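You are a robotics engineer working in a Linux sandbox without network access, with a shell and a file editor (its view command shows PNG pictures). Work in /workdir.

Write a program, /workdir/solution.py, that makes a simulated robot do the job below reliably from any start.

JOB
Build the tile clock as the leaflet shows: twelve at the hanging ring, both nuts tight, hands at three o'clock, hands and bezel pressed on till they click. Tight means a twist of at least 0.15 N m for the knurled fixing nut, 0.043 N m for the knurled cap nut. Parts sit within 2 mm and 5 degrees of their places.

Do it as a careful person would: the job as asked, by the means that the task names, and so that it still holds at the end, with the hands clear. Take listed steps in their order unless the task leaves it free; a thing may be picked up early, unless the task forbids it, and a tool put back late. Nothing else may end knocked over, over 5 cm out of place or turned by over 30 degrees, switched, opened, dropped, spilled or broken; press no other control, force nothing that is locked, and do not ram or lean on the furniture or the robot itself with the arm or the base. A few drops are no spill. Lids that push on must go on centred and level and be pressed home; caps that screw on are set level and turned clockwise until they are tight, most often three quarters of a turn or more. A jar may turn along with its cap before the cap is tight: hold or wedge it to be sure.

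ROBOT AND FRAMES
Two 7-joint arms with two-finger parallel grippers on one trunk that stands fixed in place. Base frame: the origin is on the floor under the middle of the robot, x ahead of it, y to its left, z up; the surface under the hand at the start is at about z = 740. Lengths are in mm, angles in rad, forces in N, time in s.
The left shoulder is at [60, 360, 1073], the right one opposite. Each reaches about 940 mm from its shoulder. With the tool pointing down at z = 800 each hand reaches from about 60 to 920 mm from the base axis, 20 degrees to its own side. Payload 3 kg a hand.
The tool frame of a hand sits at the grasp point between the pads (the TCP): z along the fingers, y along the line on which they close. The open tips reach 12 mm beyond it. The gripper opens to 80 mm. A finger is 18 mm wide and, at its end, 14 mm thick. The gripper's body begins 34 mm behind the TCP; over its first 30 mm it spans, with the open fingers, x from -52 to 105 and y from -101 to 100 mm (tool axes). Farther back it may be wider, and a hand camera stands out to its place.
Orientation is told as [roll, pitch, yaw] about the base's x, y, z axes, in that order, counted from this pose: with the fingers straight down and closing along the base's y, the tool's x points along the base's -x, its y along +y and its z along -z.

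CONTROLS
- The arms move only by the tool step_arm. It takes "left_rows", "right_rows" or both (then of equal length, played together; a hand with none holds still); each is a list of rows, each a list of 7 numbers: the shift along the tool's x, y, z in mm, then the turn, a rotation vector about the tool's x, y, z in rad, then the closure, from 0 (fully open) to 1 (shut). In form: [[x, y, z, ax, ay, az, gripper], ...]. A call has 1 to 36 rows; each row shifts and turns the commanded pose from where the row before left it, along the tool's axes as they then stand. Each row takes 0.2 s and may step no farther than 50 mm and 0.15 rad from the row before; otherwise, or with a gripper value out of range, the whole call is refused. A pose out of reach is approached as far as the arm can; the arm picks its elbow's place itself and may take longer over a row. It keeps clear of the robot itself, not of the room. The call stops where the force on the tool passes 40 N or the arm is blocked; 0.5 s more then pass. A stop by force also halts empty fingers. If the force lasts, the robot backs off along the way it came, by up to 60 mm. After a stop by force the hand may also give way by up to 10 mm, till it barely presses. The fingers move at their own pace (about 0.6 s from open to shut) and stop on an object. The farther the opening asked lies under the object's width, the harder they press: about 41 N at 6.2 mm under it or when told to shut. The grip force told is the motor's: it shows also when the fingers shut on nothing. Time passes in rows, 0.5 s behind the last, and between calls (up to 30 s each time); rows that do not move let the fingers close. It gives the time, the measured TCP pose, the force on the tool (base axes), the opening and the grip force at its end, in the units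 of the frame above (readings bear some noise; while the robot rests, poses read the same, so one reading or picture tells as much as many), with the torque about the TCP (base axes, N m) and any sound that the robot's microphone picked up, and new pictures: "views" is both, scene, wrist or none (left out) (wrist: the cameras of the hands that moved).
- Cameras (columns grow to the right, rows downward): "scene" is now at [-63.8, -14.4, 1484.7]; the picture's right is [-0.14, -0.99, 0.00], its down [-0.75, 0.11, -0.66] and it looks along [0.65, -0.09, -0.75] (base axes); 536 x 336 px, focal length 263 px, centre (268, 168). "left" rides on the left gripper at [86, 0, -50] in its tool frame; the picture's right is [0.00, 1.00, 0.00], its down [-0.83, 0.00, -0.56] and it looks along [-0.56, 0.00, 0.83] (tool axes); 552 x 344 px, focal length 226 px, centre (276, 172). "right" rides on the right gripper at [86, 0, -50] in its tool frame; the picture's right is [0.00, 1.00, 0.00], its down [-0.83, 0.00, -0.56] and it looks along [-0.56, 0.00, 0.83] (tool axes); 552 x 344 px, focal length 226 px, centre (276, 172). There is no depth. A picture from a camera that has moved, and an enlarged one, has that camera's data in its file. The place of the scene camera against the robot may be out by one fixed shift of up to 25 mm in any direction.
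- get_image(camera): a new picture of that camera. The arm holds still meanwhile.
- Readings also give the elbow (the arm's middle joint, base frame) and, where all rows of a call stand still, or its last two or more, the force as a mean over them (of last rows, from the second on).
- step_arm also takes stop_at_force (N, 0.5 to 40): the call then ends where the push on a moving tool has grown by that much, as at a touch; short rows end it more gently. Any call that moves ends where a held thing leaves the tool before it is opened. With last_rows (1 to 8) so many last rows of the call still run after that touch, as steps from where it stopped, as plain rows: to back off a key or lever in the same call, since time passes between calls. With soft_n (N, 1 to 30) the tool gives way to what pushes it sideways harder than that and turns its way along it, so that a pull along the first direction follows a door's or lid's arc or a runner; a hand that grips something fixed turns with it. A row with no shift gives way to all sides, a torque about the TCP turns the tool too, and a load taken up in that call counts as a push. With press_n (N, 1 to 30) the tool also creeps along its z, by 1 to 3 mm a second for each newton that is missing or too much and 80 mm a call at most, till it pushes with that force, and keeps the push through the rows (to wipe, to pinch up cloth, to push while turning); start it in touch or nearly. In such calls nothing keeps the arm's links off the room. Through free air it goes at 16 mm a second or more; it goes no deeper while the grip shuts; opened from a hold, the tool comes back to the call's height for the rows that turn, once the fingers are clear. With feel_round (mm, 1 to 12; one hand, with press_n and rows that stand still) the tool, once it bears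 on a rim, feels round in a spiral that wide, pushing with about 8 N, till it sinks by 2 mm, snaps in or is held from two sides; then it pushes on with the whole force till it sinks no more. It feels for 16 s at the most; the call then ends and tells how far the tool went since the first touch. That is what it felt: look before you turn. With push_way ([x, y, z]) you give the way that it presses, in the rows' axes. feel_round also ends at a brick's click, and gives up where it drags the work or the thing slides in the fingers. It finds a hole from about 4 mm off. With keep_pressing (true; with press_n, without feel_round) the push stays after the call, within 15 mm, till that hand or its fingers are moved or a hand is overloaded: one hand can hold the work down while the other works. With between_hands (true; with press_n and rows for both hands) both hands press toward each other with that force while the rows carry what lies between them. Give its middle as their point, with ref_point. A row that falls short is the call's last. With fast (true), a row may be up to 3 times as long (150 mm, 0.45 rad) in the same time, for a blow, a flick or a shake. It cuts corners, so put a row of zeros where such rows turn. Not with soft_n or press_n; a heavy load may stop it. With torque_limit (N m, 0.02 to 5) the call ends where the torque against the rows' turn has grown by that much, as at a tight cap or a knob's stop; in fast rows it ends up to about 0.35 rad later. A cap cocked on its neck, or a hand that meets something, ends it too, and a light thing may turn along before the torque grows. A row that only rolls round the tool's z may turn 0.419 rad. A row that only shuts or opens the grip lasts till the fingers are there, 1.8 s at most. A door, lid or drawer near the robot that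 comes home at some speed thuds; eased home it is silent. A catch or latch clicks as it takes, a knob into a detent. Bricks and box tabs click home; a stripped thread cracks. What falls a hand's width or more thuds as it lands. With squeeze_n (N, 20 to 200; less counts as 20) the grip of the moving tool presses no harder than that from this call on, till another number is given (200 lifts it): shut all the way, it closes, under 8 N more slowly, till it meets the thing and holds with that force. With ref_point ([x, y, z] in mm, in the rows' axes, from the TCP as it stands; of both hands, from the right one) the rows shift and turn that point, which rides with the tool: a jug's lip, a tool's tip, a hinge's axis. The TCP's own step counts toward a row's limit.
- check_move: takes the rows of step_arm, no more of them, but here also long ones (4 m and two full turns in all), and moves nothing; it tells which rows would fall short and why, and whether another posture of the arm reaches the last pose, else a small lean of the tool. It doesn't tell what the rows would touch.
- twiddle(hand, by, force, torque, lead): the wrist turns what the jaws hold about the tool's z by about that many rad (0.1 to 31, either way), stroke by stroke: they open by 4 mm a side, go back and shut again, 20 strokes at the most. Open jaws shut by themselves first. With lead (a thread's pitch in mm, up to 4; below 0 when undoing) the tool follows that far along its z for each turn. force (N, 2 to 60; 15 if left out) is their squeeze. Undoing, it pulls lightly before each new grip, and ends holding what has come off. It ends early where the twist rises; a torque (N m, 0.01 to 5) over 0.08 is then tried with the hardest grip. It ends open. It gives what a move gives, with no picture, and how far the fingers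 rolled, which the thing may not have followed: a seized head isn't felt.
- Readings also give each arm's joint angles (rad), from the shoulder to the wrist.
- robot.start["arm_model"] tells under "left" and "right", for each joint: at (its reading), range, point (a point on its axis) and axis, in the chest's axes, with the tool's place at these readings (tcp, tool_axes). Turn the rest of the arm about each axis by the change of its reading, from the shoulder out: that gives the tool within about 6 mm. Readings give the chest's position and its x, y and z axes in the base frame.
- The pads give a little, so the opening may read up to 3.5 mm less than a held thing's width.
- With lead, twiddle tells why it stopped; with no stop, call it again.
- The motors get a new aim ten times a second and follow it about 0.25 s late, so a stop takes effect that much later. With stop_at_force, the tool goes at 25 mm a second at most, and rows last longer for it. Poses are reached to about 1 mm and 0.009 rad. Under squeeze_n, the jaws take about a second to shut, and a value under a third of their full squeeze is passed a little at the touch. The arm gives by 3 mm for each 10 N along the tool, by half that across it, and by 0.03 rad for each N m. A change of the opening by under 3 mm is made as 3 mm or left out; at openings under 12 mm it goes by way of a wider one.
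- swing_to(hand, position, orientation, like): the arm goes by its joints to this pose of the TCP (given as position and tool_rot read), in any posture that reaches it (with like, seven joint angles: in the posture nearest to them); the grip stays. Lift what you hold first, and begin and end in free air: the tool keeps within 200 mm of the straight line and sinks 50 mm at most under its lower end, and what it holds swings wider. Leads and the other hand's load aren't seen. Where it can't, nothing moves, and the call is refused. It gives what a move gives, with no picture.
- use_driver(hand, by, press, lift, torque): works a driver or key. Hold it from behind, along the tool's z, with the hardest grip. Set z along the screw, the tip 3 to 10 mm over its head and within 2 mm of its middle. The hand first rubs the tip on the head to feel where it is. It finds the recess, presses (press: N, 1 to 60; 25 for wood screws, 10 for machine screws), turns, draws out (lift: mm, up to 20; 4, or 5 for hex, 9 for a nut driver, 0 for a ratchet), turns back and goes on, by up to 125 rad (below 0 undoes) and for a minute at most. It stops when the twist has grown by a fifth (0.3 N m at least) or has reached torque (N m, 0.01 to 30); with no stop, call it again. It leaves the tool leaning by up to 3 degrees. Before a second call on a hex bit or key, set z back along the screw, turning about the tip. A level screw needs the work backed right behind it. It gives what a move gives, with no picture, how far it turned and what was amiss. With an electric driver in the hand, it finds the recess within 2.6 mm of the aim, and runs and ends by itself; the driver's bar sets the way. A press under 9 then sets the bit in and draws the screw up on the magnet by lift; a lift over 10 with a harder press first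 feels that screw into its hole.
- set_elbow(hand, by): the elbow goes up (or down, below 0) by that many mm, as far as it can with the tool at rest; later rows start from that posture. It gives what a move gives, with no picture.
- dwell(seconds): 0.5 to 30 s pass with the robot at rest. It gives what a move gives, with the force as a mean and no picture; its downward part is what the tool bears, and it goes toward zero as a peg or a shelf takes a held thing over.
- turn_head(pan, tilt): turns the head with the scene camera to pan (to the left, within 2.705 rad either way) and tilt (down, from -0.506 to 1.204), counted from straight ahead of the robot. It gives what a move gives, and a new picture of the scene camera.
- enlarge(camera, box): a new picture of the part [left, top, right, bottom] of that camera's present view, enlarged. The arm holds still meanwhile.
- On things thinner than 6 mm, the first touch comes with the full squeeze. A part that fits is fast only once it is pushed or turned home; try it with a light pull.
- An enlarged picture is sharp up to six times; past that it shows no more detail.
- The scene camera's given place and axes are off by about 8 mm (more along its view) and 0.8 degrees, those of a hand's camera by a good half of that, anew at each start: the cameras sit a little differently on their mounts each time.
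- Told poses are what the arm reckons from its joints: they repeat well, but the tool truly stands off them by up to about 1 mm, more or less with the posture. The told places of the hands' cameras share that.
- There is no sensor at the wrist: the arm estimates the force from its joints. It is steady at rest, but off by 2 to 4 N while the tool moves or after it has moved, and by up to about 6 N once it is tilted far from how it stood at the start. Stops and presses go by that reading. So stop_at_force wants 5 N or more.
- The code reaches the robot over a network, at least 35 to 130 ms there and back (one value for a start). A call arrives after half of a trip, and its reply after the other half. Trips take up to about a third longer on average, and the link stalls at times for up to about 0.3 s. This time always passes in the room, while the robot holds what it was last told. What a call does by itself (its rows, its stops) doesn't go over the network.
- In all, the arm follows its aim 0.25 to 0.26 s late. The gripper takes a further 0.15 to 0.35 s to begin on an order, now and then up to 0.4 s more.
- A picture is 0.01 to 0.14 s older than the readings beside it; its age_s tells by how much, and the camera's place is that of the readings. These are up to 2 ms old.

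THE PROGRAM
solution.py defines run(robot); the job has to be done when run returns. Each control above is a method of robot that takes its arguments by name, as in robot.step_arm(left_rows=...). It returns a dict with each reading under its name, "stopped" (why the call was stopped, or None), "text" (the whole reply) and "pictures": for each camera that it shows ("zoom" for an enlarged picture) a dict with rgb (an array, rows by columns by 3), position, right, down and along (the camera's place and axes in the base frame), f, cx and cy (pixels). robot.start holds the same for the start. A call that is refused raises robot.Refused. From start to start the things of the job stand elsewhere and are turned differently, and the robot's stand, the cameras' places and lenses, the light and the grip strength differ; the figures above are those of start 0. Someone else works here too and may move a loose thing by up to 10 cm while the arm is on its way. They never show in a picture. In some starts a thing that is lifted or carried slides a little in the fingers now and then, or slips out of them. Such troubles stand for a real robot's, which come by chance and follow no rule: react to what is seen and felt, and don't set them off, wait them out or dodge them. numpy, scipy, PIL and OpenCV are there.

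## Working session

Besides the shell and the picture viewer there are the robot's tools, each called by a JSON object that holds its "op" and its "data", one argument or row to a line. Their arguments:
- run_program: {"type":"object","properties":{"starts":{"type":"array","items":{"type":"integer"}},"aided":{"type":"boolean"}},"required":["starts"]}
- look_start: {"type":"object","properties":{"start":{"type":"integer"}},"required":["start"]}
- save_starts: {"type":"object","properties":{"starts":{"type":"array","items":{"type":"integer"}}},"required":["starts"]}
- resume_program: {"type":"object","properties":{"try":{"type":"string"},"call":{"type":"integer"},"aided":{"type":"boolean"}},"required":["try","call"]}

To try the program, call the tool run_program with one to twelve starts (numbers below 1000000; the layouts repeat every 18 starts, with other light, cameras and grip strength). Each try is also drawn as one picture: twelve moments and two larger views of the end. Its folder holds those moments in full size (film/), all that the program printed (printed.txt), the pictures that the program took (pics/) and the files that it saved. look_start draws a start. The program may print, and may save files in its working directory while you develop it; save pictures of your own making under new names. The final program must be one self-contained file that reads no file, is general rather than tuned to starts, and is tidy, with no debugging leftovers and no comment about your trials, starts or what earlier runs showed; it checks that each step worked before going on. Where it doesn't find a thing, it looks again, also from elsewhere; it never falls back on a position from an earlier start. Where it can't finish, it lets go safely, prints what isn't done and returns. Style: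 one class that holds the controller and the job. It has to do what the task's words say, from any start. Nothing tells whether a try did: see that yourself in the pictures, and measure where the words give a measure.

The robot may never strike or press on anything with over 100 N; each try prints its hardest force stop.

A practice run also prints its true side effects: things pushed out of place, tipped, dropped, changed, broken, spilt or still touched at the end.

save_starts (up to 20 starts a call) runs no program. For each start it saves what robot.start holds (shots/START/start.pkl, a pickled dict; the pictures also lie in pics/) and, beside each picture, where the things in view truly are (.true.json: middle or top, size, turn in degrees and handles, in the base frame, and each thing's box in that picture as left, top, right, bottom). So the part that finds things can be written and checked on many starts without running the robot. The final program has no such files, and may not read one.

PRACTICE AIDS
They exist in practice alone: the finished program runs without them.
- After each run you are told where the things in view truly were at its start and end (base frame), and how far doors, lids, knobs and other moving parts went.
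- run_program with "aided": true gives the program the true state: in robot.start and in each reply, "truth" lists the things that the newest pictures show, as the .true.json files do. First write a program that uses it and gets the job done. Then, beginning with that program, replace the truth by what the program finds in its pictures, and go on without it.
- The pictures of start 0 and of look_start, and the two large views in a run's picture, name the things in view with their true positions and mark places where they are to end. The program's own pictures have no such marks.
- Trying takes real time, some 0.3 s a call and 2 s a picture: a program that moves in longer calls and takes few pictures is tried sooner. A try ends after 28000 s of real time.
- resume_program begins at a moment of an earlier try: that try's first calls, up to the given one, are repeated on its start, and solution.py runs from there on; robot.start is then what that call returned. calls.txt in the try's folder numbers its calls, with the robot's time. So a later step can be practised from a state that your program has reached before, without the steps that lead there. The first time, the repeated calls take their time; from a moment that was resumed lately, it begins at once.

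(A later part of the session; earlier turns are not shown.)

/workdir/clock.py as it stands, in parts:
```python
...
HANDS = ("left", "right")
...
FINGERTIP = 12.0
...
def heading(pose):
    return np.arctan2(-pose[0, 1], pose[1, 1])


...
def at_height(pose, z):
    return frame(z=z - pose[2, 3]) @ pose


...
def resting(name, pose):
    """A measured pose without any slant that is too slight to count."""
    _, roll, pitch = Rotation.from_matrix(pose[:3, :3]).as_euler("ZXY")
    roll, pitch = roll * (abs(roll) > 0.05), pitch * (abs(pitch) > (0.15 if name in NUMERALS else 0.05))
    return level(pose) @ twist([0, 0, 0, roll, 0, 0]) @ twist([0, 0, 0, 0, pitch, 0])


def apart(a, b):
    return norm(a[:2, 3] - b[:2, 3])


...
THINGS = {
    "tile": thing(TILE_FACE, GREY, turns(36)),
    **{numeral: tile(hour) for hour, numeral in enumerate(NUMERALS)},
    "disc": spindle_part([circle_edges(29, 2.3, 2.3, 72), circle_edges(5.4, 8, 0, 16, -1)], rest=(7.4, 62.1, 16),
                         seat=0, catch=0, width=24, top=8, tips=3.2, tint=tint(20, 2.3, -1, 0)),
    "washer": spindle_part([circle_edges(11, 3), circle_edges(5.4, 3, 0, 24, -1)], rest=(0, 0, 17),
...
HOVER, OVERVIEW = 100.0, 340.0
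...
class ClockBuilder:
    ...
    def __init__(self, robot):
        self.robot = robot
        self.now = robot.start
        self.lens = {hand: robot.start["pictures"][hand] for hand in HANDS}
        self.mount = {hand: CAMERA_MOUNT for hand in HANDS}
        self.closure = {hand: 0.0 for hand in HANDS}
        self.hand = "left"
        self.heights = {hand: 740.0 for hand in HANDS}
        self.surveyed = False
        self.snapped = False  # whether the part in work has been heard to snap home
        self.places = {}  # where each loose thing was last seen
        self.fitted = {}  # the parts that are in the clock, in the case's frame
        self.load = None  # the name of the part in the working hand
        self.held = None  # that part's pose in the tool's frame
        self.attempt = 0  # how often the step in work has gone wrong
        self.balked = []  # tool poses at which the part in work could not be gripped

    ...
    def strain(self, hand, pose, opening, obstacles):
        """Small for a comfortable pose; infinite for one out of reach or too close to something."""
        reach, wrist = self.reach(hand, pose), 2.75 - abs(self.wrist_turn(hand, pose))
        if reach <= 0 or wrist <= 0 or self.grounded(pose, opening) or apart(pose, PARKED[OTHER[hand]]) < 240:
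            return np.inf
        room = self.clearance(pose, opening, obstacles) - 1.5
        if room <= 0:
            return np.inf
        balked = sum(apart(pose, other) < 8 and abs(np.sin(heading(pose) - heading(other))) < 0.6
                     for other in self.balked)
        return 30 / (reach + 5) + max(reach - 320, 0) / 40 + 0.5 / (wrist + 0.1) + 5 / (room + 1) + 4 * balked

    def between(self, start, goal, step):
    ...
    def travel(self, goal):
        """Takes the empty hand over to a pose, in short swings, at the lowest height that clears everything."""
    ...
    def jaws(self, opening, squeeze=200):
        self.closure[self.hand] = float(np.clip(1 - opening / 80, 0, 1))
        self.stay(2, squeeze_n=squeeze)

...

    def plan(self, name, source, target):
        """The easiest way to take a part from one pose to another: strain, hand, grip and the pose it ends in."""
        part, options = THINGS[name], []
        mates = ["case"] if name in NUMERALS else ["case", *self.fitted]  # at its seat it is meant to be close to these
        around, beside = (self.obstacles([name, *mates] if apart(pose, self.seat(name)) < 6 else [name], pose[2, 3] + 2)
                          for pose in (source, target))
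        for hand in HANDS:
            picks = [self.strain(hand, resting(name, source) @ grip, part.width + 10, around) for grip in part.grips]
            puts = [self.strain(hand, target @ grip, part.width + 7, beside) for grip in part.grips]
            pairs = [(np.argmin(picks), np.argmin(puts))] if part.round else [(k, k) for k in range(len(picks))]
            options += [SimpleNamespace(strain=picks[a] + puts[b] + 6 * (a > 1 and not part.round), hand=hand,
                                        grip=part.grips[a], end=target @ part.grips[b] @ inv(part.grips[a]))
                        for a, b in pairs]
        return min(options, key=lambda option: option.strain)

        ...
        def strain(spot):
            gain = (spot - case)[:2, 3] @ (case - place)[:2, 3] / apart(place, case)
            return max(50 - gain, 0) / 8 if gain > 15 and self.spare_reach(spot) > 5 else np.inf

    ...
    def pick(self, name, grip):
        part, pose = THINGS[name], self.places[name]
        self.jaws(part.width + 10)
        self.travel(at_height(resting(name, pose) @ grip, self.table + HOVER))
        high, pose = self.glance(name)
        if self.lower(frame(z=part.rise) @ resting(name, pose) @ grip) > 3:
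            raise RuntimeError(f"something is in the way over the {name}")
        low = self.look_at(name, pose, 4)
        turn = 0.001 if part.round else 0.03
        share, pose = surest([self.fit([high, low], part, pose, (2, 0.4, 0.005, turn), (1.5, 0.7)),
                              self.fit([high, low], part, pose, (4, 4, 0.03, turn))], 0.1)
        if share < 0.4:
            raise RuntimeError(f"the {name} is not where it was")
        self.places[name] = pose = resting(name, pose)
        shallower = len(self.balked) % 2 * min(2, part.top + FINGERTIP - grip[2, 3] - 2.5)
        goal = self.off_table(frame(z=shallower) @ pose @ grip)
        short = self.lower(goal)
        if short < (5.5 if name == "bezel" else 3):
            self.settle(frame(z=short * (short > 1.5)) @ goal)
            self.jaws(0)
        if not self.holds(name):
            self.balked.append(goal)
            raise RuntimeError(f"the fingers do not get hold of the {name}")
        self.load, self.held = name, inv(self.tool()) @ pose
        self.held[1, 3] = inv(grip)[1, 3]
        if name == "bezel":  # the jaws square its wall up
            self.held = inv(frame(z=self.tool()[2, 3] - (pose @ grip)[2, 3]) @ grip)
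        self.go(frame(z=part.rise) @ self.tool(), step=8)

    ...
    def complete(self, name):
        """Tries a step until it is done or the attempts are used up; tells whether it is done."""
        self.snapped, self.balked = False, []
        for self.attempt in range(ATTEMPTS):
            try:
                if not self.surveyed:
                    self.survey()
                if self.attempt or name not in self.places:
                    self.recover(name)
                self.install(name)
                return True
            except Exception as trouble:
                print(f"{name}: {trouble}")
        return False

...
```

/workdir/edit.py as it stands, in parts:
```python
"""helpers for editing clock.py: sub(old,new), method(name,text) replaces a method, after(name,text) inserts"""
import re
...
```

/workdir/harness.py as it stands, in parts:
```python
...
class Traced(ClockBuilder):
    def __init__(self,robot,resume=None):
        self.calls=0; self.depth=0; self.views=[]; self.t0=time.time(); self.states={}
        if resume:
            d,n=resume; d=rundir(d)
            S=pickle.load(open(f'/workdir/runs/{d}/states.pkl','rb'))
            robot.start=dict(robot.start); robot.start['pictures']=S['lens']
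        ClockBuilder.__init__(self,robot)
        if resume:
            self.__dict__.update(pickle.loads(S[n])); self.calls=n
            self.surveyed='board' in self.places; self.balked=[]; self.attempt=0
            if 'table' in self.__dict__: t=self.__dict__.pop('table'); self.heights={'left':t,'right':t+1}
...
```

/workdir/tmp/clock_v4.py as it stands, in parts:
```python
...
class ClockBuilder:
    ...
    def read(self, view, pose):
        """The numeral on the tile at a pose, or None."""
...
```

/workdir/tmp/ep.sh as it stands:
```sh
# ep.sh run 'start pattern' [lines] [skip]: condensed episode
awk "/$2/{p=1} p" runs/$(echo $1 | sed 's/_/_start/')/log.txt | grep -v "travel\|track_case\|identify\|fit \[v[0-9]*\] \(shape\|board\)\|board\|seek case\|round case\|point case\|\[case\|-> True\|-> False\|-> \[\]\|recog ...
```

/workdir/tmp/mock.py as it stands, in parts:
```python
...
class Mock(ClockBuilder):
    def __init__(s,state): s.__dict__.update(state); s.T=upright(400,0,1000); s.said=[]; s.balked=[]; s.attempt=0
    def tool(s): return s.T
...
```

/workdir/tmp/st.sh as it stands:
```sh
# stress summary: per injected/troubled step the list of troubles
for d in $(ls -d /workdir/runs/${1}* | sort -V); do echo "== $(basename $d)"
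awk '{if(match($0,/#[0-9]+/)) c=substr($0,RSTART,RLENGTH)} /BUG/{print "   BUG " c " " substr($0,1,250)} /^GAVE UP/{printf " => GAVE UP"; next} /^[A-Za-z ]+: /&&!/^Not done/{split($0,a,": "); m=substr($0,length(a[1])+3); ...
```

View /workdir/tmp/a.png

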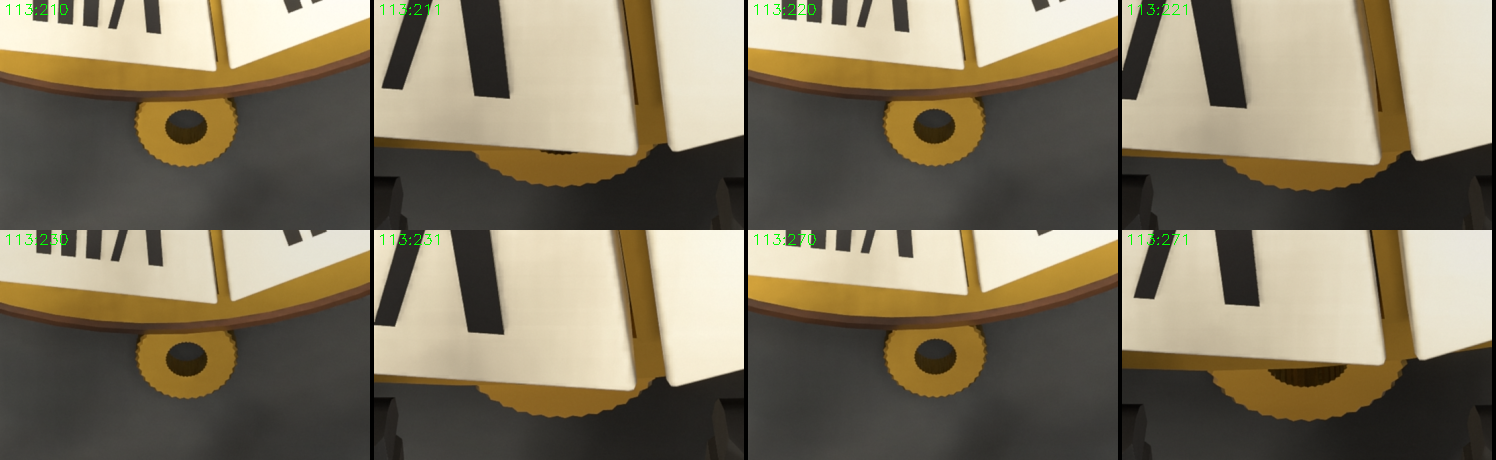

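```bash
cd /workdir && python3 - <<'E'
s=open('clock.py').read()
def sub(a,b):
    global s
    assert s.count(a)==1,(s.count(a),a)
    s=s.replace(a,b)
sub('''        balked = sum(apart(pose, other) < 8 and abs(np.sin(heading(pose) - heading(other))) < 0.6
                     for other in self.balked)
        return 30 / (reach + 5) + max(reach - 320, 0) / 40 + 0.5 / (wrist + 0.1) + 5 / (room + 1) + 4 * balked
''','''        balked = sum(3 + np.cos(turn) for turn in self.balks(pose) if abs(np.sin(turn)) < 0.6)
        return 30 / (reach + 5) + max(reach - 320, 0) / 40 + 0.5 / (wrist + 0.1) + 5 / (room + 1) + balked

    def balks(self, pose):
        """For each grip that has failed where a tool pose is, how far that pose is turned from it."""
        return [heading(pose) - heading(other) for other in self.balked if apart(pose, other) < 8]
''')
sub('''        part, pose = THINGS[name], self.places[name]
        self.jaws(part.width + 10)
        self.travel(at_height(resting(name, pose) @ grip, self.table + HOVER))
''','''        """Takes a part up; the grip counts as balked until it holds, and every other try at one place is shallower."""
        part, planned = THINGS[name], resting(name, self.places[name]) @ grip
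        shallower = len(self.balks(planned)) % 2 * min(2, part.top + FINGERTIP - grip[2, 3] - 2.5)
        self.balked.append(planned)
        self.jaws(part.width + 10)
        self.travel(at_height(planned, self.table + HOVER))
''')
sub('''        shallower = len(self.balked) % 2 * min(2, part.top + FINGERTIP - grip[2, 3] - 2.5)
''','')
sub('''            self.balked.append(goal)
            raise RuntimeError(f"the fingers do not get hold of the {name}")
''','''            raise RuntimeError(f"the fingers do not get hold of the {name}")
        self.balked.pop()
''')
open('clock.py','w').write(s)
E
sed -i "s/^QUIET={/QUIET={'balks',/" harness.py; awk 'length>120{print FILENAME": "FNR": "length}' clock.py; sed -n '/    def pick/,/^$/p' clock.py
printf "import sys; sys.path.insert(0,'/workdir')\nfrom harness import *\ndef run(robot): again(robot,[('067_113',753),('067_102',336)])\n" > solution.py && python3 -c "import solution"
```

```text
    def pick(self, name, grip):
        """Takes a part up; the grip counts as balked until it holds, and every other try at one place is shallower."""
        part, planned = THINGS[name], resting(name, self.places[name]) @ grip
        shallower = len(self.balks(planned)) % 2 * min(2, part.top + FINGERTIP - grip[2, 3] - 2.5)
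        self.balked.append(planned)
        self.jaws(part.width + 10)
        self.travel(at_height(planned, self.table + HOVER))
        high, pose = self.glance(name)
        if self.lower(frame(z=part.rise) @ resting(name, pose) @ grip) > 3:
            raise RuntimeError(f"something is in the way over the {name}")
        low = self.look_at(name, pose, 4)
        turn = 0.001 if part.round else 0.03
        share, pose = surest([self.fit([high, low], part, pose, (2, 0.4, 0.005, turn), (1.5, 0.7)),
                              self.fit([high, low], part, pose, (4, 4, 0.03, turn))], 0.1)
        if share < 0.4:
            raise RuntimeError(f"the {name} is not where it was")
        self.places[name] = pose = resting(name, pose)
        goal = self.off_table(frame(z=shallower) @ pose @ grip)
        short = self.lower(goal)
        if short < (5.5 if name == "bezel" else 3):
            self.settle(frame(z=short * (short > 1.5)) @ goal)
            self.jaws(0)
        if not self.holds(name):
            raise RuntimeError(f"the fingers do not get hold of the {name}")
        self.balked.pop()
        self.load, self.held = name, inv(self.tool()) @ pose
        self.held[1, 3] = inv(grip)[1, 3]
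        if name == "bezel":  # the jaws square its wall up
            self.held = inv(frame(z=self.tool()[2, 3] - (pose @ grip)[2, 3]) @ grip)
        self.go(frame(z=part.rise) @ self.tool(), step=8)
```

{"op": "resume_program", "data": {
  "try": "067_start113",
  "call": 753
}}

```text
start 113: the program ran to its end; ended at 1323 s after 142 calls; force stops 1, the hardest at 40 N; side effects: none; picture: runs/068_start113/film.png
truly, at the start (base frame, mm): round walnut clock case middle [631.0, -77.0, 770.0], turned -96.0 degrees; hour one tile middle [534.0, -247.0, 745.0], turned -73.0 degrees; hour two tile middle [462.0, -325.0, 745.0], turned 45.0 degrees; hour three tile middle [692.0, 89.0, 745.0], turned -114.0 degrees; hour four tile middle [648.0, -253.0, 745.0], turned -115.0 degrees; hour five tile middle [731.0, -338.0, 745.0], turned -64.0 degrees; hour six tile middle [774.0, 109.0, 745.0], turned -174.0 degrees; hour seven tile middle [732.0, -247.0, 745.0], turned -84.0 degrees; hour eight tile middle [820.0, 197.0, 745.0], turned -18.0 degrees; hour nine tile middle [619.0, -336.0, 745.0], turned 11.0 degrees; hour ten tile middle [521.0, 235.0, 745.0], turned -5.0 degrees; hour eleven tile middle [572.0, 94.0, 745.0], turned -86.0 degrees; hour twelve tile middle [714.0, 186.0, 745.0], turned -102.0 degrees; blue centre disc middle [682.0, 354.0, 760.0], turned -84.0 degrees; thick steel washer middle [681.0, 291.0, 758.0], turned -84.0 degrees; knurled fixing nut middle [729.0, 297.0, 757.0], turned -84.0 degrees
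truly, at the end (base frame, mm): round walnut clock case middle [629.0, -77.0, 770.0], turned -96.0 degrees; hour one tile middle [666.0, -113.0, 765.0], turned -126.0 degrees; hour two tile middle [640.0, -134.0, 765.0], turned -156.0 degrees; hour three tile middle [607.0, -139.0, 765.0], turned 174.0 degrees; hour four tile middle [576.0, -127.0, 765.0], turned 144.0 degrees; hour five tile middle [555.0, -101.0, 765.0], turned 114.0 degrees; hour six tile middle [549.0, -68.0, 765.0], turned 84.0 degrees; hour seven tile middle [562.0, -37.0, 765.0], turned 54.0 degrees; hour eight tile middle [587.0, -16.0, 765.0], turned 24.0 degrees; hour nine tile middle [621.0, -11.0, 765.0], turned -6.0 degrees; hour ten tile middle [652.0, -23.0, 765.0], turned -36.0 degrees; hour eleven tile middle [673.0, -49.0, 765.0], turned -66.0 degrees; hour twelve tile middle [678.0, -82.0, 765.0], turned -96.0 degrees; blue centre disc middle [614.0, -75.0, 768.0], turned -163.0 degrees; thick steel washer middle [614.0, -75.0, 773.0], turned 106.0 degrees; knurled fixing nut middle [614.0, -75.0, 778.0], turned 114.0 degrees
fitted 15 calls 895 real 488
```

{"op": "resume_program", "data": {
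  "try": "067_start102",
  "call": 336
}}

```text
start 102: the program ran to its end; ended at 587 s after 140 calls; force stops 0; side effects: none; picture: runs/069_start102/film.png
truly, at the start (base frame, mm): round walnut clock case middle [707.0, -3.0, 770.0], turned -88.0 degrees; hour one tile middle [600.0, -164.0, 745.0], turned -77.0 degrees; hour two tile middle [519.0, -229.0, 745.0], turned -71.0 degrees; hour three tile middle [705.0, 199.0, 745.0], turned -88.0 degrees; hour four tile middle [701.0, -180.0, 745.0], turned -136.0 degrees; hour five tile middle [878.0, -314.0, 745.0], turned 4.0 degrees; hour six tile middle [777.0, 153.0, 745.0], turned -89.0 degrees; hour seven tile middle [819.0, -186.0, 745.0], turned -103.0 degrees; hour eight tile middle [872.0, 253.0, 745.0], turned 55.0 degrees; hour nine tile middle [703.0, -266.0, 745.0], turned -66.0 degrees; hour ten tile middle [613.0, 164.0, 745.0], turned -34.0 degrees; hour eleven tile middle [523.0, 150.0, 745.0], turned -53.0 degrees; hour twelve tile middle [654.0, 272.0, 745.0], turned -95.0 degrees; blue centre disc middle [696.0, 441.0, 760.0], turned -98.0 degrees; thick steel washer middle [680.0, 381.0, 758.0], turned -98.0 degrees; knurled fixing nut middle [728.0, 375.0, 757.0], turned -98.0 degrees
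truly, at the end (base frame, mm): round walnut clock case middle [708.0, -3.0, 770.0], turned -88.0 degrees; hour one tile middle [748.0, -35.0, 765.0], turned -118.0 degrees; hour two tile middle [726.0, -59.0, 765.0], turned -148.0 degrees; hour three tile middle [693.0, -68.0, 765.0], turned -178.0 degrees; hour four tile middle [673.0, -125.0, 756.0], turned -175.0 degrees; hour five tile middle [878.0, -314.0, 745.0], turned 4.0 degrees; hour six tile middle [627.0, -6.0, 765.0], turned 92.0 degrees; hour seven tile middle [819.0, -186.0, 745.0], turned -103.0 degrees; hour eight tile middle [872.0, 253.0, 745.0], turned 55.0 degrees; hour nine tile middle [689.0, 62.0, 765.0], turned 2.0 degrees; hour ten tile middle [613.0, 164.0, 745.0], turned -34.0 degrees; hour eleven tile middle [523.0, 150.0, 745.0], turned -53.0 degrees; hour twelve tile middle [757.0, -1.0, 765.0], turned -88.0 degrees; blue centre disc middle [696.0, 441.0, 760.0], turned -98.0 degrees; thick steel washer middle [680.0, 381.0, 758.0], turned -98.0 degrees; knurled fixing nut middle [728.0, 375.0, 757.0], turned -98.0 degrees
fitted 6 calls 476 real 193
```

```bash
cd /workdir && cp clock.py solution.py; bash tmp/st.sh 068; bash tmp/st.sh 069; grep "^ *plan\|force on the tool passed" runs/068_start113/log.txt | cut -c1-170; echo; bash tmp/ep.sh 069_102 RESUMED 70; echo; bash tmp/ep.sh 067_102 '#336' 50
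```

```text
== 068_start113

  fixing nut: #797 is not where it was;
== 069_start102

  IIII: #363 fingers do not get hold of IIII; #391 fingers do not get hold of IIII; #413 fingers do not get hold of IIII; #448 fingers do not get hold of IIII; #476 fingers do not get hold of IIII; => GAVE UP
  plan 2.40 right (0.0 0.0 13.0|120.0|0.0 0.0)
  plan 4.24 left (0.0 0.0 13.0|-60.0|0.0 0.0)

RESUMED 067_102 336
#343 R look_round IIII (681.4 -127.0 738.9|-95.4|-0.2 0.2) True
-> [I (737.6 -46.3 773.8|-29.0|0.5 -0.8)]
-> [IIII]
-> [IIII (673.3 -127.5 754.2|-84.8|0.2 18.3)]
#353 R pinpoint IIII
fit [v9 v10] IIII 0.94 (672.4 -123.9 750.1|-85.0|0.4 27.3)
plan 9.61 right (0.0 0.0 19.3|90.0|0.0 0.0)
#357 R pick IIII (0.0 0.0 19.3|90.0|0.0 0.0)
#359 R glance IIII
lower (672.9 -132.1 777.9|5.2|27.3 0.0) -> -0.53
fit [v11 v12] IIII 0.88 (672.1 -123.4 750.7|-84.9|0.0 27.0)
#363 step_arm {'stop_at_force': 7} (673.3 -132.1 771.0|5.0|26.9 -0.0) F [-1.8, 0.0, 0.7] w 59.80 | row 2 (right hand):  changed by as much as was aske
lower (673.0 -132.2 767.8|5.1|27.3 0.0) -> 3.20
IIII: the fingers do not get hold of the IIII
#371 R look_round IIII (672.2 -123.3 738.9|-84.9|0.0 27.3) True
-> [II (711.9 -72.9 778.8|-56.9|1.1 1.8)]
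-> [IIII]
-> [IIII (674.4 -131.9 755.7|-85.7|2.1 4.1)]
#381 R pinpoint IIII
fit [v22 v23] IIII 0.92 (672.3 -123.8 750.3|-85.1|0.6 27.4)
plan 11.86 right (0.0 0.0 19.3|-90.0|0.0 0.0)
#385 R pick IIII (0.0 0.0 19.3|-90.0|0.0 0.0)
#387 R glance IIII
lower (673.9 -132.4 777.9|-175.2|-27.3 0.0) -> -1.34
fit [v24 v25] IIII 0.90 (673.0 -123.6 750.7|-85.0|0.2 27.0)
#391 step_arm {'stop_at_force': 7} (673.8 -132.7 771.2|-175.2|-27.1 0.0) F [-2.5, -0.4, -0.2] w 60.00 | row 2 (right hand):  changed by as much as was
lower (673.8 -132.4 768.0|-175.1|-27.2 0.0) -> 3.16
IIII: the fingers do not get hold of the IIII
#399 R look_round IIII (673.1 -123.6 738.9|-85.1|0.0 27.2) True
-> [IIII (674.4 -132.3 756.3|-85.5|1.6 4.3)]
#403 R pinpoint IIII
fit [v30 v31] IIII 0.86 (673.3 -124.1 748.9|-86.3|1.0 26.3)
plan 17.14 right (0.0 0.0 19.3|90.0|0.0 0.0)
#407 R pick IIII (0.0 0.0 19.3|90.0|0.0 0.0)
#409 R glance IIII
lower (673.5 -132.1 776.9|4.2|26.3 0.0) -> 0.68
fit [v32 v33] IIII 0.74 (671.7 -123.6 751.2|-85.0|-0.2 26.9)
#413 step_arm {'stop_at_force': 7} (672.5 -132.5 771.0|4.9|26.8 0.2) F [-2.0, -0.1, -0.9] w 60.00 | row 2 (right hand):  changed by as much as was ask
lower (672.4 -132.3 768.4|5.0|26.9 0.0) -> 2.63
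settle (672.5 -132.5 771.0|4.9|26.8 0.2) err [ 0.07 -0.2   0.  ] q [-0.07  0.81  0.39  1.82  0.37  0.53 -0.2 ]
IIII: the fingers do not get hold of the IIII
#422 R look_round IIII (671.7 -123.6 738.9|-85.0|0.0 26.9) True
-> [IIII]
-> [II (713.9 -68.3 774.3|-60.9|-1.3 -2.7)]
-> [IIII]
-> [IIII (673.8 -128.7 757.2|-85.6|0.7 14.0)]
#438 R pinpoint IIII
fit [v48 v49] IIII 0.91 (672.4 -122.6 751.0|-85.4|0.3 27.7)
plan 17.61 right (0.0 0.0 19.3|-90.0|0.0 0.0)
#442 R pick IIII (0.0 0.0 19.3|-90.0|0.0 0.0)
#444 R glance IIII
lower (673.9 -131.5 778.1|-175.6|-27.7 0.0) -> -0.80
fit [v50 v51] IIII 0.90 (673.1 -122.7 750.8|-85.5|0.1 27.6)
#448 step_arm {'stop_at_force': 7} (673.9 -132.5 771.3|-175.5|-27.6 -0.0) F [-0.6, -0.6, 0.3] w 60.00 | row 2 (right hand):  changed by as much as was
lower (673.8 -131.6 768.1|-175.5|-27.6 0.0) -> 3.25
IIII: the fingers do not get hold of the IIII
#456 R look_round IIII (673.1 -122.7 738.9|-85.5|0.0 27.6) True
-> [IIII]
-> [IIII (674.5 -131.0 755.7|-86.0|1.7 3.5)]
#466 R pinpoint IIII
fit [v61 v62] IIII 0.59 (672.6 -122.2 750.9|-86.1|1.2 27.3)
plan 21.66 right (0.0 0.0 19.3|90.0|0.0 0.0)
#470 R pick IIII (0.0 0.0 19.3|90.0|0.0 0.0)
#472 R glance IIII
lower (673.9 -131.6 777.8|4.2|27.3 0.0) -> -0.50
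fit [v63 v64] IIII 0.72 (673.5 -122.4 750.3|-86.0|1.0 27.3)
#476 step_arm {'stop_at_force': 7} (673.1 -131.4 771.1|4.0|27.3 0.1) F [-1.5, 0.7, -0.8] w 60.00 | row 2 (right hand):  changed by as much as was aske
lower (674.1 -131.2 767.5|4.0|27.3 0.0) -> 3.62
IIII: the fingers do not get hold of the IIII

#336 step_arm {} (672.7 -98.9 793.1|-5.5|-0.2 0.1) F [-2.6, -0.5, -2.0] w 0.00 | row 8 (right hand): the held thing left the tool; the commanded pose 
IIII: stopped in row 8 (right hand): the held thing left the tool; the commanded pose is now the measured one
#343 R look_round IIII (681.5 -126.9 738.9|-95.4|-0.2 0.2) True
-> [II (713.2 -69.4 775.7|-60.8|-1.5 -2.6)]
-> [IIII]
-> [IIII (673.2 -127.9 754.6|-84.7|0.1 17.8)]
#353 R pinpoint IIII
fit [v106 v107] IIII 0.77 (672.5 -123.6 750.5|-85.0|0.3 27.1)
plan 9.59 right (0.0 0.0 19.3|90.0|0.0 0.0)
#357 R pick IIII (0.0 0.0 19.3|90.0|0.0 0.0)
#359 R glance IIII
lower (672.9 -131.9 778.1|5.1|27.1 0.0) -> -0.28
fit [v108 v109] IIII 0.89 (672.3 -123.1 750.7|-84.9|0.3 27.1)
#363 step_arm {'stop_at_force': 7} (673.5 -132.7 771.2|5.5|27.3 -0.1) F [-3.0, -0.5, 1.1] w 59.80 | row 2 (right hand):  changed by as much as was ask
lower (673.1 -131.9 767.8|5.1|27.1 0.0) -> 3.35
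IIII: the fingers do not get hold of the IIII
#371 R look_round IIII (672.3 -123.1 738.9|-84.9|0.0 27.1) True
-> [IIII (674.3 -132.1 755.8|-85.6|1.5 4.8)]
#375 R pinpoint IIII
fit [v114 v115] IIII 0.96 (672.9 -123.7 749.5|-85.5|0.7 26.7)
plan 14.65 right (0.0 0.0 19.3|90.0|0.0 0.0)
#379 R pick IIII (0.0 0.0 19.3|90.0|0.0 0.0)
#381 R glance IIII
lower (673.4 -132.0 777.4|4.7|26.7 0.0) -> 0.28
fit [v116 v117] IIII 0.89 (672.5 -123.4 750.5|-85.2|0.6 26.8)
#385 step_arm {'stop_at_force': 7} (672.7 -132.9 770.6|4.9|26.6 -0.1) F [-2.5, 1.5, -0.4] w 59.80 | row 2 (right hand):  changed by as much as was ask
lower (673.2 -132.1 767.8|4.8|26.8 0.0) -> 2.79
settle (673.6 -132.5 770.9|4.9|26.7 -0.1) err [ 0.36 -0.4   0.3 ] q [-0.07  0.81  0.39  1.81  0.37  0.53 -0.21]
#389 step_arm {} (675.1 -132.0 774.4|5.0|26.6 -0.1) F [-0.9, -1.2, -2.0] w 0.00 | row 1 (right hand):  passed its limit at 40 N (the readings are from
IIII: the fingers do not get hold of the IIII
#397 R look_round IIII (672.5 -123.4 738.9|-85.2|0.0 26.8) True
-> [IIII (673.2 -142.1 741.9|-87.2|0.4 1.3)]
#401 R pinpoint IIII
fit [v122 v123] IIII 0.80 (675.3 -144.2 739.0|-87.2|1.8 0.1)
plan inf left (0.0 0.0 17.0|-90.0|0.0 0.0)
#408 R slide IIII (663.9 -171.9 739.0|-87.2|0.0 0.0)
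#411 R glance IIII
#413 step_arm {'stop_at_force': 7} (675.5 -147.2 761.9|69.7|0.1 0.2) F [-2.5, 0.0, -1.1] w 0.00 | row 17 (right hand):  changed by as much as was aske
lower (674.9 -147.2 755.4|69.9|0.0 0.0) -> 6.46
#415 step_arm {'press_n': 12} (667.1 -174.1 762.1|69.7|-0.1 -0.1) F [-0.4, 1.3, 10.2] w 0.00 | None | heard None 
#417 R glance IIII
plan 2.78 right (0.0 0.0 17.0|90.0|0.0 0.0)
#418 R pick IIII (0.0 0.0 17.0|90.0|0.0 0.0)
#421 R glance IIII
lower (666.1 -170.7 766.9|2.2|0.0 0.0) -> -0.23
fit [v126 v127] IIII 0.90 (666.2 -170.7 739.9|-87.8|0.0 -0.1)
lower (666.2 -170.7 756.9|2.2|0.0 0.0) -> 0.53
settle (666.3 -170.4 757.6|2.2|-0.0 0.4) err [0.14 0.27 0.73] q [0.3  0.75 0.   1.84 0.   0.56 0.26]
held (0.1 0.0 -17.4|-90.0|0.4 0.0) w 48.80 34.00
#429 R offer (-32.5 -56.3 -4.0|-120.0|0.0 0.0)
```

```bash
cd /workdir && python3 - <<'E'
s=open('clock.py').read()
def sub(a,b):
    global s
    assert s.count(a)==1,(s.count(a),a)
    s=s.replace(a,b)
sub('''        balked = sum(3 + np.cos(turn) for turn in self.balks(pose) if abs(np.sin(turn)) < 0.6)
        return 30 / (reach + 5) + max(reach - 320, 0) / 40 + 0.5 / (wrist + 0.1) + 5 / (room + 1) + balked

    def balks(self, pose):
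        """For each grip that has failed where a tool pose is, how far that pose is turned from it."""
        return [heading(pose) - heading(other) for other in self.balked if apart(pose, other) < 8]
''','''        return 30 / (reach + 5) + max(reach - 320, 0) / 40 + 0.5 / (wrist + 0.1) + 5 / (room + 1)
''')
sub('''    def plan(self, name, source, target):
''','''    def balks(self, pose):
        """For each grip that has lately failed where a tool pose is, how far that pose is turned from it."""
        return [heading(pose) - heading(other) for attempt, other in self.balked.items()
                if attempt >= self.attempt - 3 and apart(pose, other) < 8]

    def distrust(self, pose):
        """The added strain of a grip that has failed; infinite where the fingers have twice failed at those places."""
        alike = [turn for turn in self.balks(pose) if abs(np.sin(turn)) < 0.6]
        return np.inf if len(alike) > 1 else sum(3 + np.cos(turn) for turn in alike)

    def plan(self, name, source, target):
''')
sub('''        for hand in HANDS:
            picks = [self.strain(hand, resting(name, source) @ grip, part.width + 10, around) for grip in part.grips]
''','''        holds = [resting(name, source) @ grip for grip in part.grips]
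        for hand in HANDS:
            picks = [self.strain(hand, hold, part.width + 10, around) + self.distrust(hold) for hold in holds]
''')
sub('''        self.balked.append(planned)
''','''        self.balked[self.attempt] = planned
''')
sub('''        self.balked.pop()
''','''        del self.balked[self.attempt]
''')
sub('''self.balked = []  # tool poses at which the part in work could not be gripped''','''self.balked = {}  # for each attempt, the tool pose at which the part in work could not be gripped''')
sub('''self.snapped, self.balked = False, []''','''self.snapped, self.balked = False, {}''')
open('clock.py','w').write(s)
E
sed -i "s/^QUIET={/QUIET={'distrust',/; s/self.balked=\[\]/self.balked={}/" harness.py; sed -i "s/s.balked=\[\]/s.balked={}/" tmp/mock.py; awk 'length>120{print FILENAME": "FNR": "length}' clock.py
printf "import sys; sys.path.insert(0,'/workdir')\nfrom harness import *\ndef run(robot): again(robot,[('067_113',753),('067_102',336)])\n" > solution.py && python3 -c "import solution"
```

```text
(no output)
```

{"op": "resume_program", "data": {
  "try": "067_start102",
  "call": 336
}}

```text
start 102: the program ran to its end; ended at 493 s after 70 calls; force stops 0; side effects: none; picture: runs/070_start102/film.png
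truly, at the start (base frame, mm): round walnut clock case middle [707.0, -3.0, 770.0], turned -88.0 degrees; hour one tile middle [600.0, -164.0, 745.0], turned -77.0 degrees; hour two tile middle [519.0, -229.0, 745.0], turned -71.0 degrees; hour three tile middle [705.0, 199.0, 745.0], turned -88.0 degrees; hour four tile middle [701.0, -180.0, 745.0], turned -136.0 degrees; hour five tile middle [878.0, -314.0, 745.0], turned 4.0 degrees; hour six tile middle [777.0, 153.0, 745.0], turned -89.0 degrees; hour seven tile middle [819.0, -186.0, 745.0], turned -103.0 degrees; hour eight tile middle [872.0, 253.0, 745.0], turned 55.0 degrees; hour nine tile middle [703.0, -266.0, 745.0], turned -66.0 degrees; hour ten tile middle [613.0, 164.0, 745.0], turned -34.0 degrees; hour eleven tile middle [523.0, 150.0, 745.0], turned -53.0 degrees; hour twelve tile middle [654.0, 272.0, 745.0], turned -95.0 degrees; blue centre disc middle [696.0, 441.0, 760.0], turned -98.0 degrees; thick steel washer middle [680.0, 381.0, 758.0], turned -98.0 degrees; knurled fixing nut middle [728.0, 375.0, 757.0], turned -98.0 degrees
truly, at the end (base frame, mm): round walnut clock case middle [707.0, -3.0, 770.0], turned -88.0 degrees; hour one tile middle [748.0, -35.0, 765.0], turned -118.0 degrees; hour two tile middle [726.0, -59.0, 765.0], turned -148.0 degrees; hour three tile middle [693.0, -68.0, 765.0], turned -178.0 degrees; hour four tile middle [660.0, -61.0, 765.0], turned 152.0 degrees; hour five tile middle [878.0, -314.0, 745.0], turned 4.0 degrees; hour six tile middle [627.0, -6.0, 765.0], turned 92.0 degrees; hour seven tile middle [819.0, -186.0, 745.0], turned -103.0 degrees; hour eight tile middle [872.0, 253.0, 745.0], turned 55.0 degrees; hour nine tile middle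 [689.0, 62.0, 765.0], turned 2.0 degrees; hour ten tile middle [613.0, 164.0, 745.0], turned -34.0 degrees; hour eleven tile middle [523.0, 150.0, 745.0], turned -53.0 degrees; hour twelve tile middle [757.0, -1.0, 765.0], turned -88.0 degrees; blue centre disc middle [696.0, 441.0, 760.0], turned -98.0 degrees; thick steel washer middle [680.0, 381.0, 758.0], turned -98.0 degrees; knurled fixing nut middle [728.0, 375.0, 757.0], turned -98.0 degrees
fitted 7 calls 406 real 84
```

```bash
cd /workdir && cp clock.py solution.py; bash tmp/st.sh 070; bash tmp/ep.sh 070_102 '#391' 40
```

```text
== 070_start102

  IIII: #363 fingers do not get hold of IIII;
```

```bash
cd /workdir && diff clock.py solution.py && echo same && wc -l clock.py && ls && cat tmp/chk.py
```

```text
same
1393 clock.py
__pycache__
clock.py
dev.py
edit.py
exp.py
harness.py
pics
runs
shots
solution.py
start0
tmp
vis.py
# chk.py run-prefix: hands' angles against the dial in the last pictures of plain runs, and a montage
import sys,glob,json; sys.path.insert(0,'/workdir'); sys.path.insert(0,'/workdir/tmp')
from harness import *
from PIL import Image
ims=[]
for d in sorted(sum([glob.glob('/workdir/runs/%s*'%p) for p in sys.argv[1:]],[])):
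    P=sorted(glob.glob(d+'/pics/*_zoom.png'),key=lambda p:int(os.path.basename(p).split('_')[0]))[-2:]
    j=json.load(open(P[0][:-3]+'json')); rgb=np.array(Image.open(P[0]).convert('RGB'))
    eye=np.eye(4); eye[:3,:3]=Rotation.from_matrix(np.array([j['right'],j['down'],j['along']]).T).as_matrix(); eye[:3,3]=j['position']
    v={**j,'rgb':rgb,'eye':eye,'pixels':gaussian_filter(rgb.astype(float),(.9,.9,0))}
    b=ClockBuilder.__new__(ClockBuilder); b.fitted={n:THINGS[n].seat for n in STEPS}; b.hand='left'; b.mount={'left':CAMERA_MOUNT}; b.load=None; b.heights={'left':740,'right':740}
    ray=eye[:3,:3]@[(rgb.shape[1]/2-j['cx'])/j['f'],(rgb.shape[0]/2-j['cy'])/j['f'],1]; c=eye[:3,3]+ray*(764-eye[2,3])/ray[2]
    b.places={'case':frame(*c)}
    marks=thing(np.vstack([moved(THINGS[n].seat,THINGS[n].marks[::2]) for n in NUMERALS]),GREY,np.radians(np.arange(-12,12.1,1)),grain=1.5)
    starts=sorted([f for dz in range(-9,10,3) for f in b.search(v,marks,frame(*c)@frame(z=dz),45)[:1]],key=lambda f:-f[0])[:3]
    sh,case=surest(b.fit([v],marks,p,(5,5,.02,.05),(3,1.5,.7)) for _,p in starts); out=[]
    for n in POINTERS:
        s,p=surest(b.fit([v],THINGS[n],case@THINGS[n].seat@frame(yaw=t),(.3,.5,.005,.05),(2,1,.6)) for t in np.arange(-.2,.21,.05))
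        out.append('%s %.2f %.1f deg'%(n[:4],s,np.degrees(heading(inv(case@THINGS[n].seat)@p))))
    print(os.path.basename(d),'dial %.2f'%sh,p6(case),out)
    # the dial straightened, seen from above, beside the last close-up
    g=np.arange(-115,135,1.0); X,Y=np.meshgrid(g[::-1],-np.arange(-110,110,1.0),indexing='ij')
    uv=b.project(v,carry(case,np.c_[X.ravel(),Y.ravel(),np.full(X.size,6.)])).reshape(*X.shape,2).astype(np.float32)
    top=cv2.remap(rgb,uv[...,0],uv[...,1],cv2.INTER_LINEAR); last=np.array(Image.open(P[1]).convert('RGB'))
    last=cv2.resize(last[:,104:448],(250,250),interpolation=cv2.INTER_AREA)
    im=np.ascontiguousarray(np.hstack([top,last])); cv2.putText(im,d.split('start')[1],(4,16),0,.6,(0,255,0),2); ims.append(im)
while len(ims)%3: ims.append(ims[0]*0)
Image.fromarray(np.vstack([np.hstack(ims[i:i+3]) for i in range(0,len(ims),3)])).save('/workdir/tmp/a.png')
```

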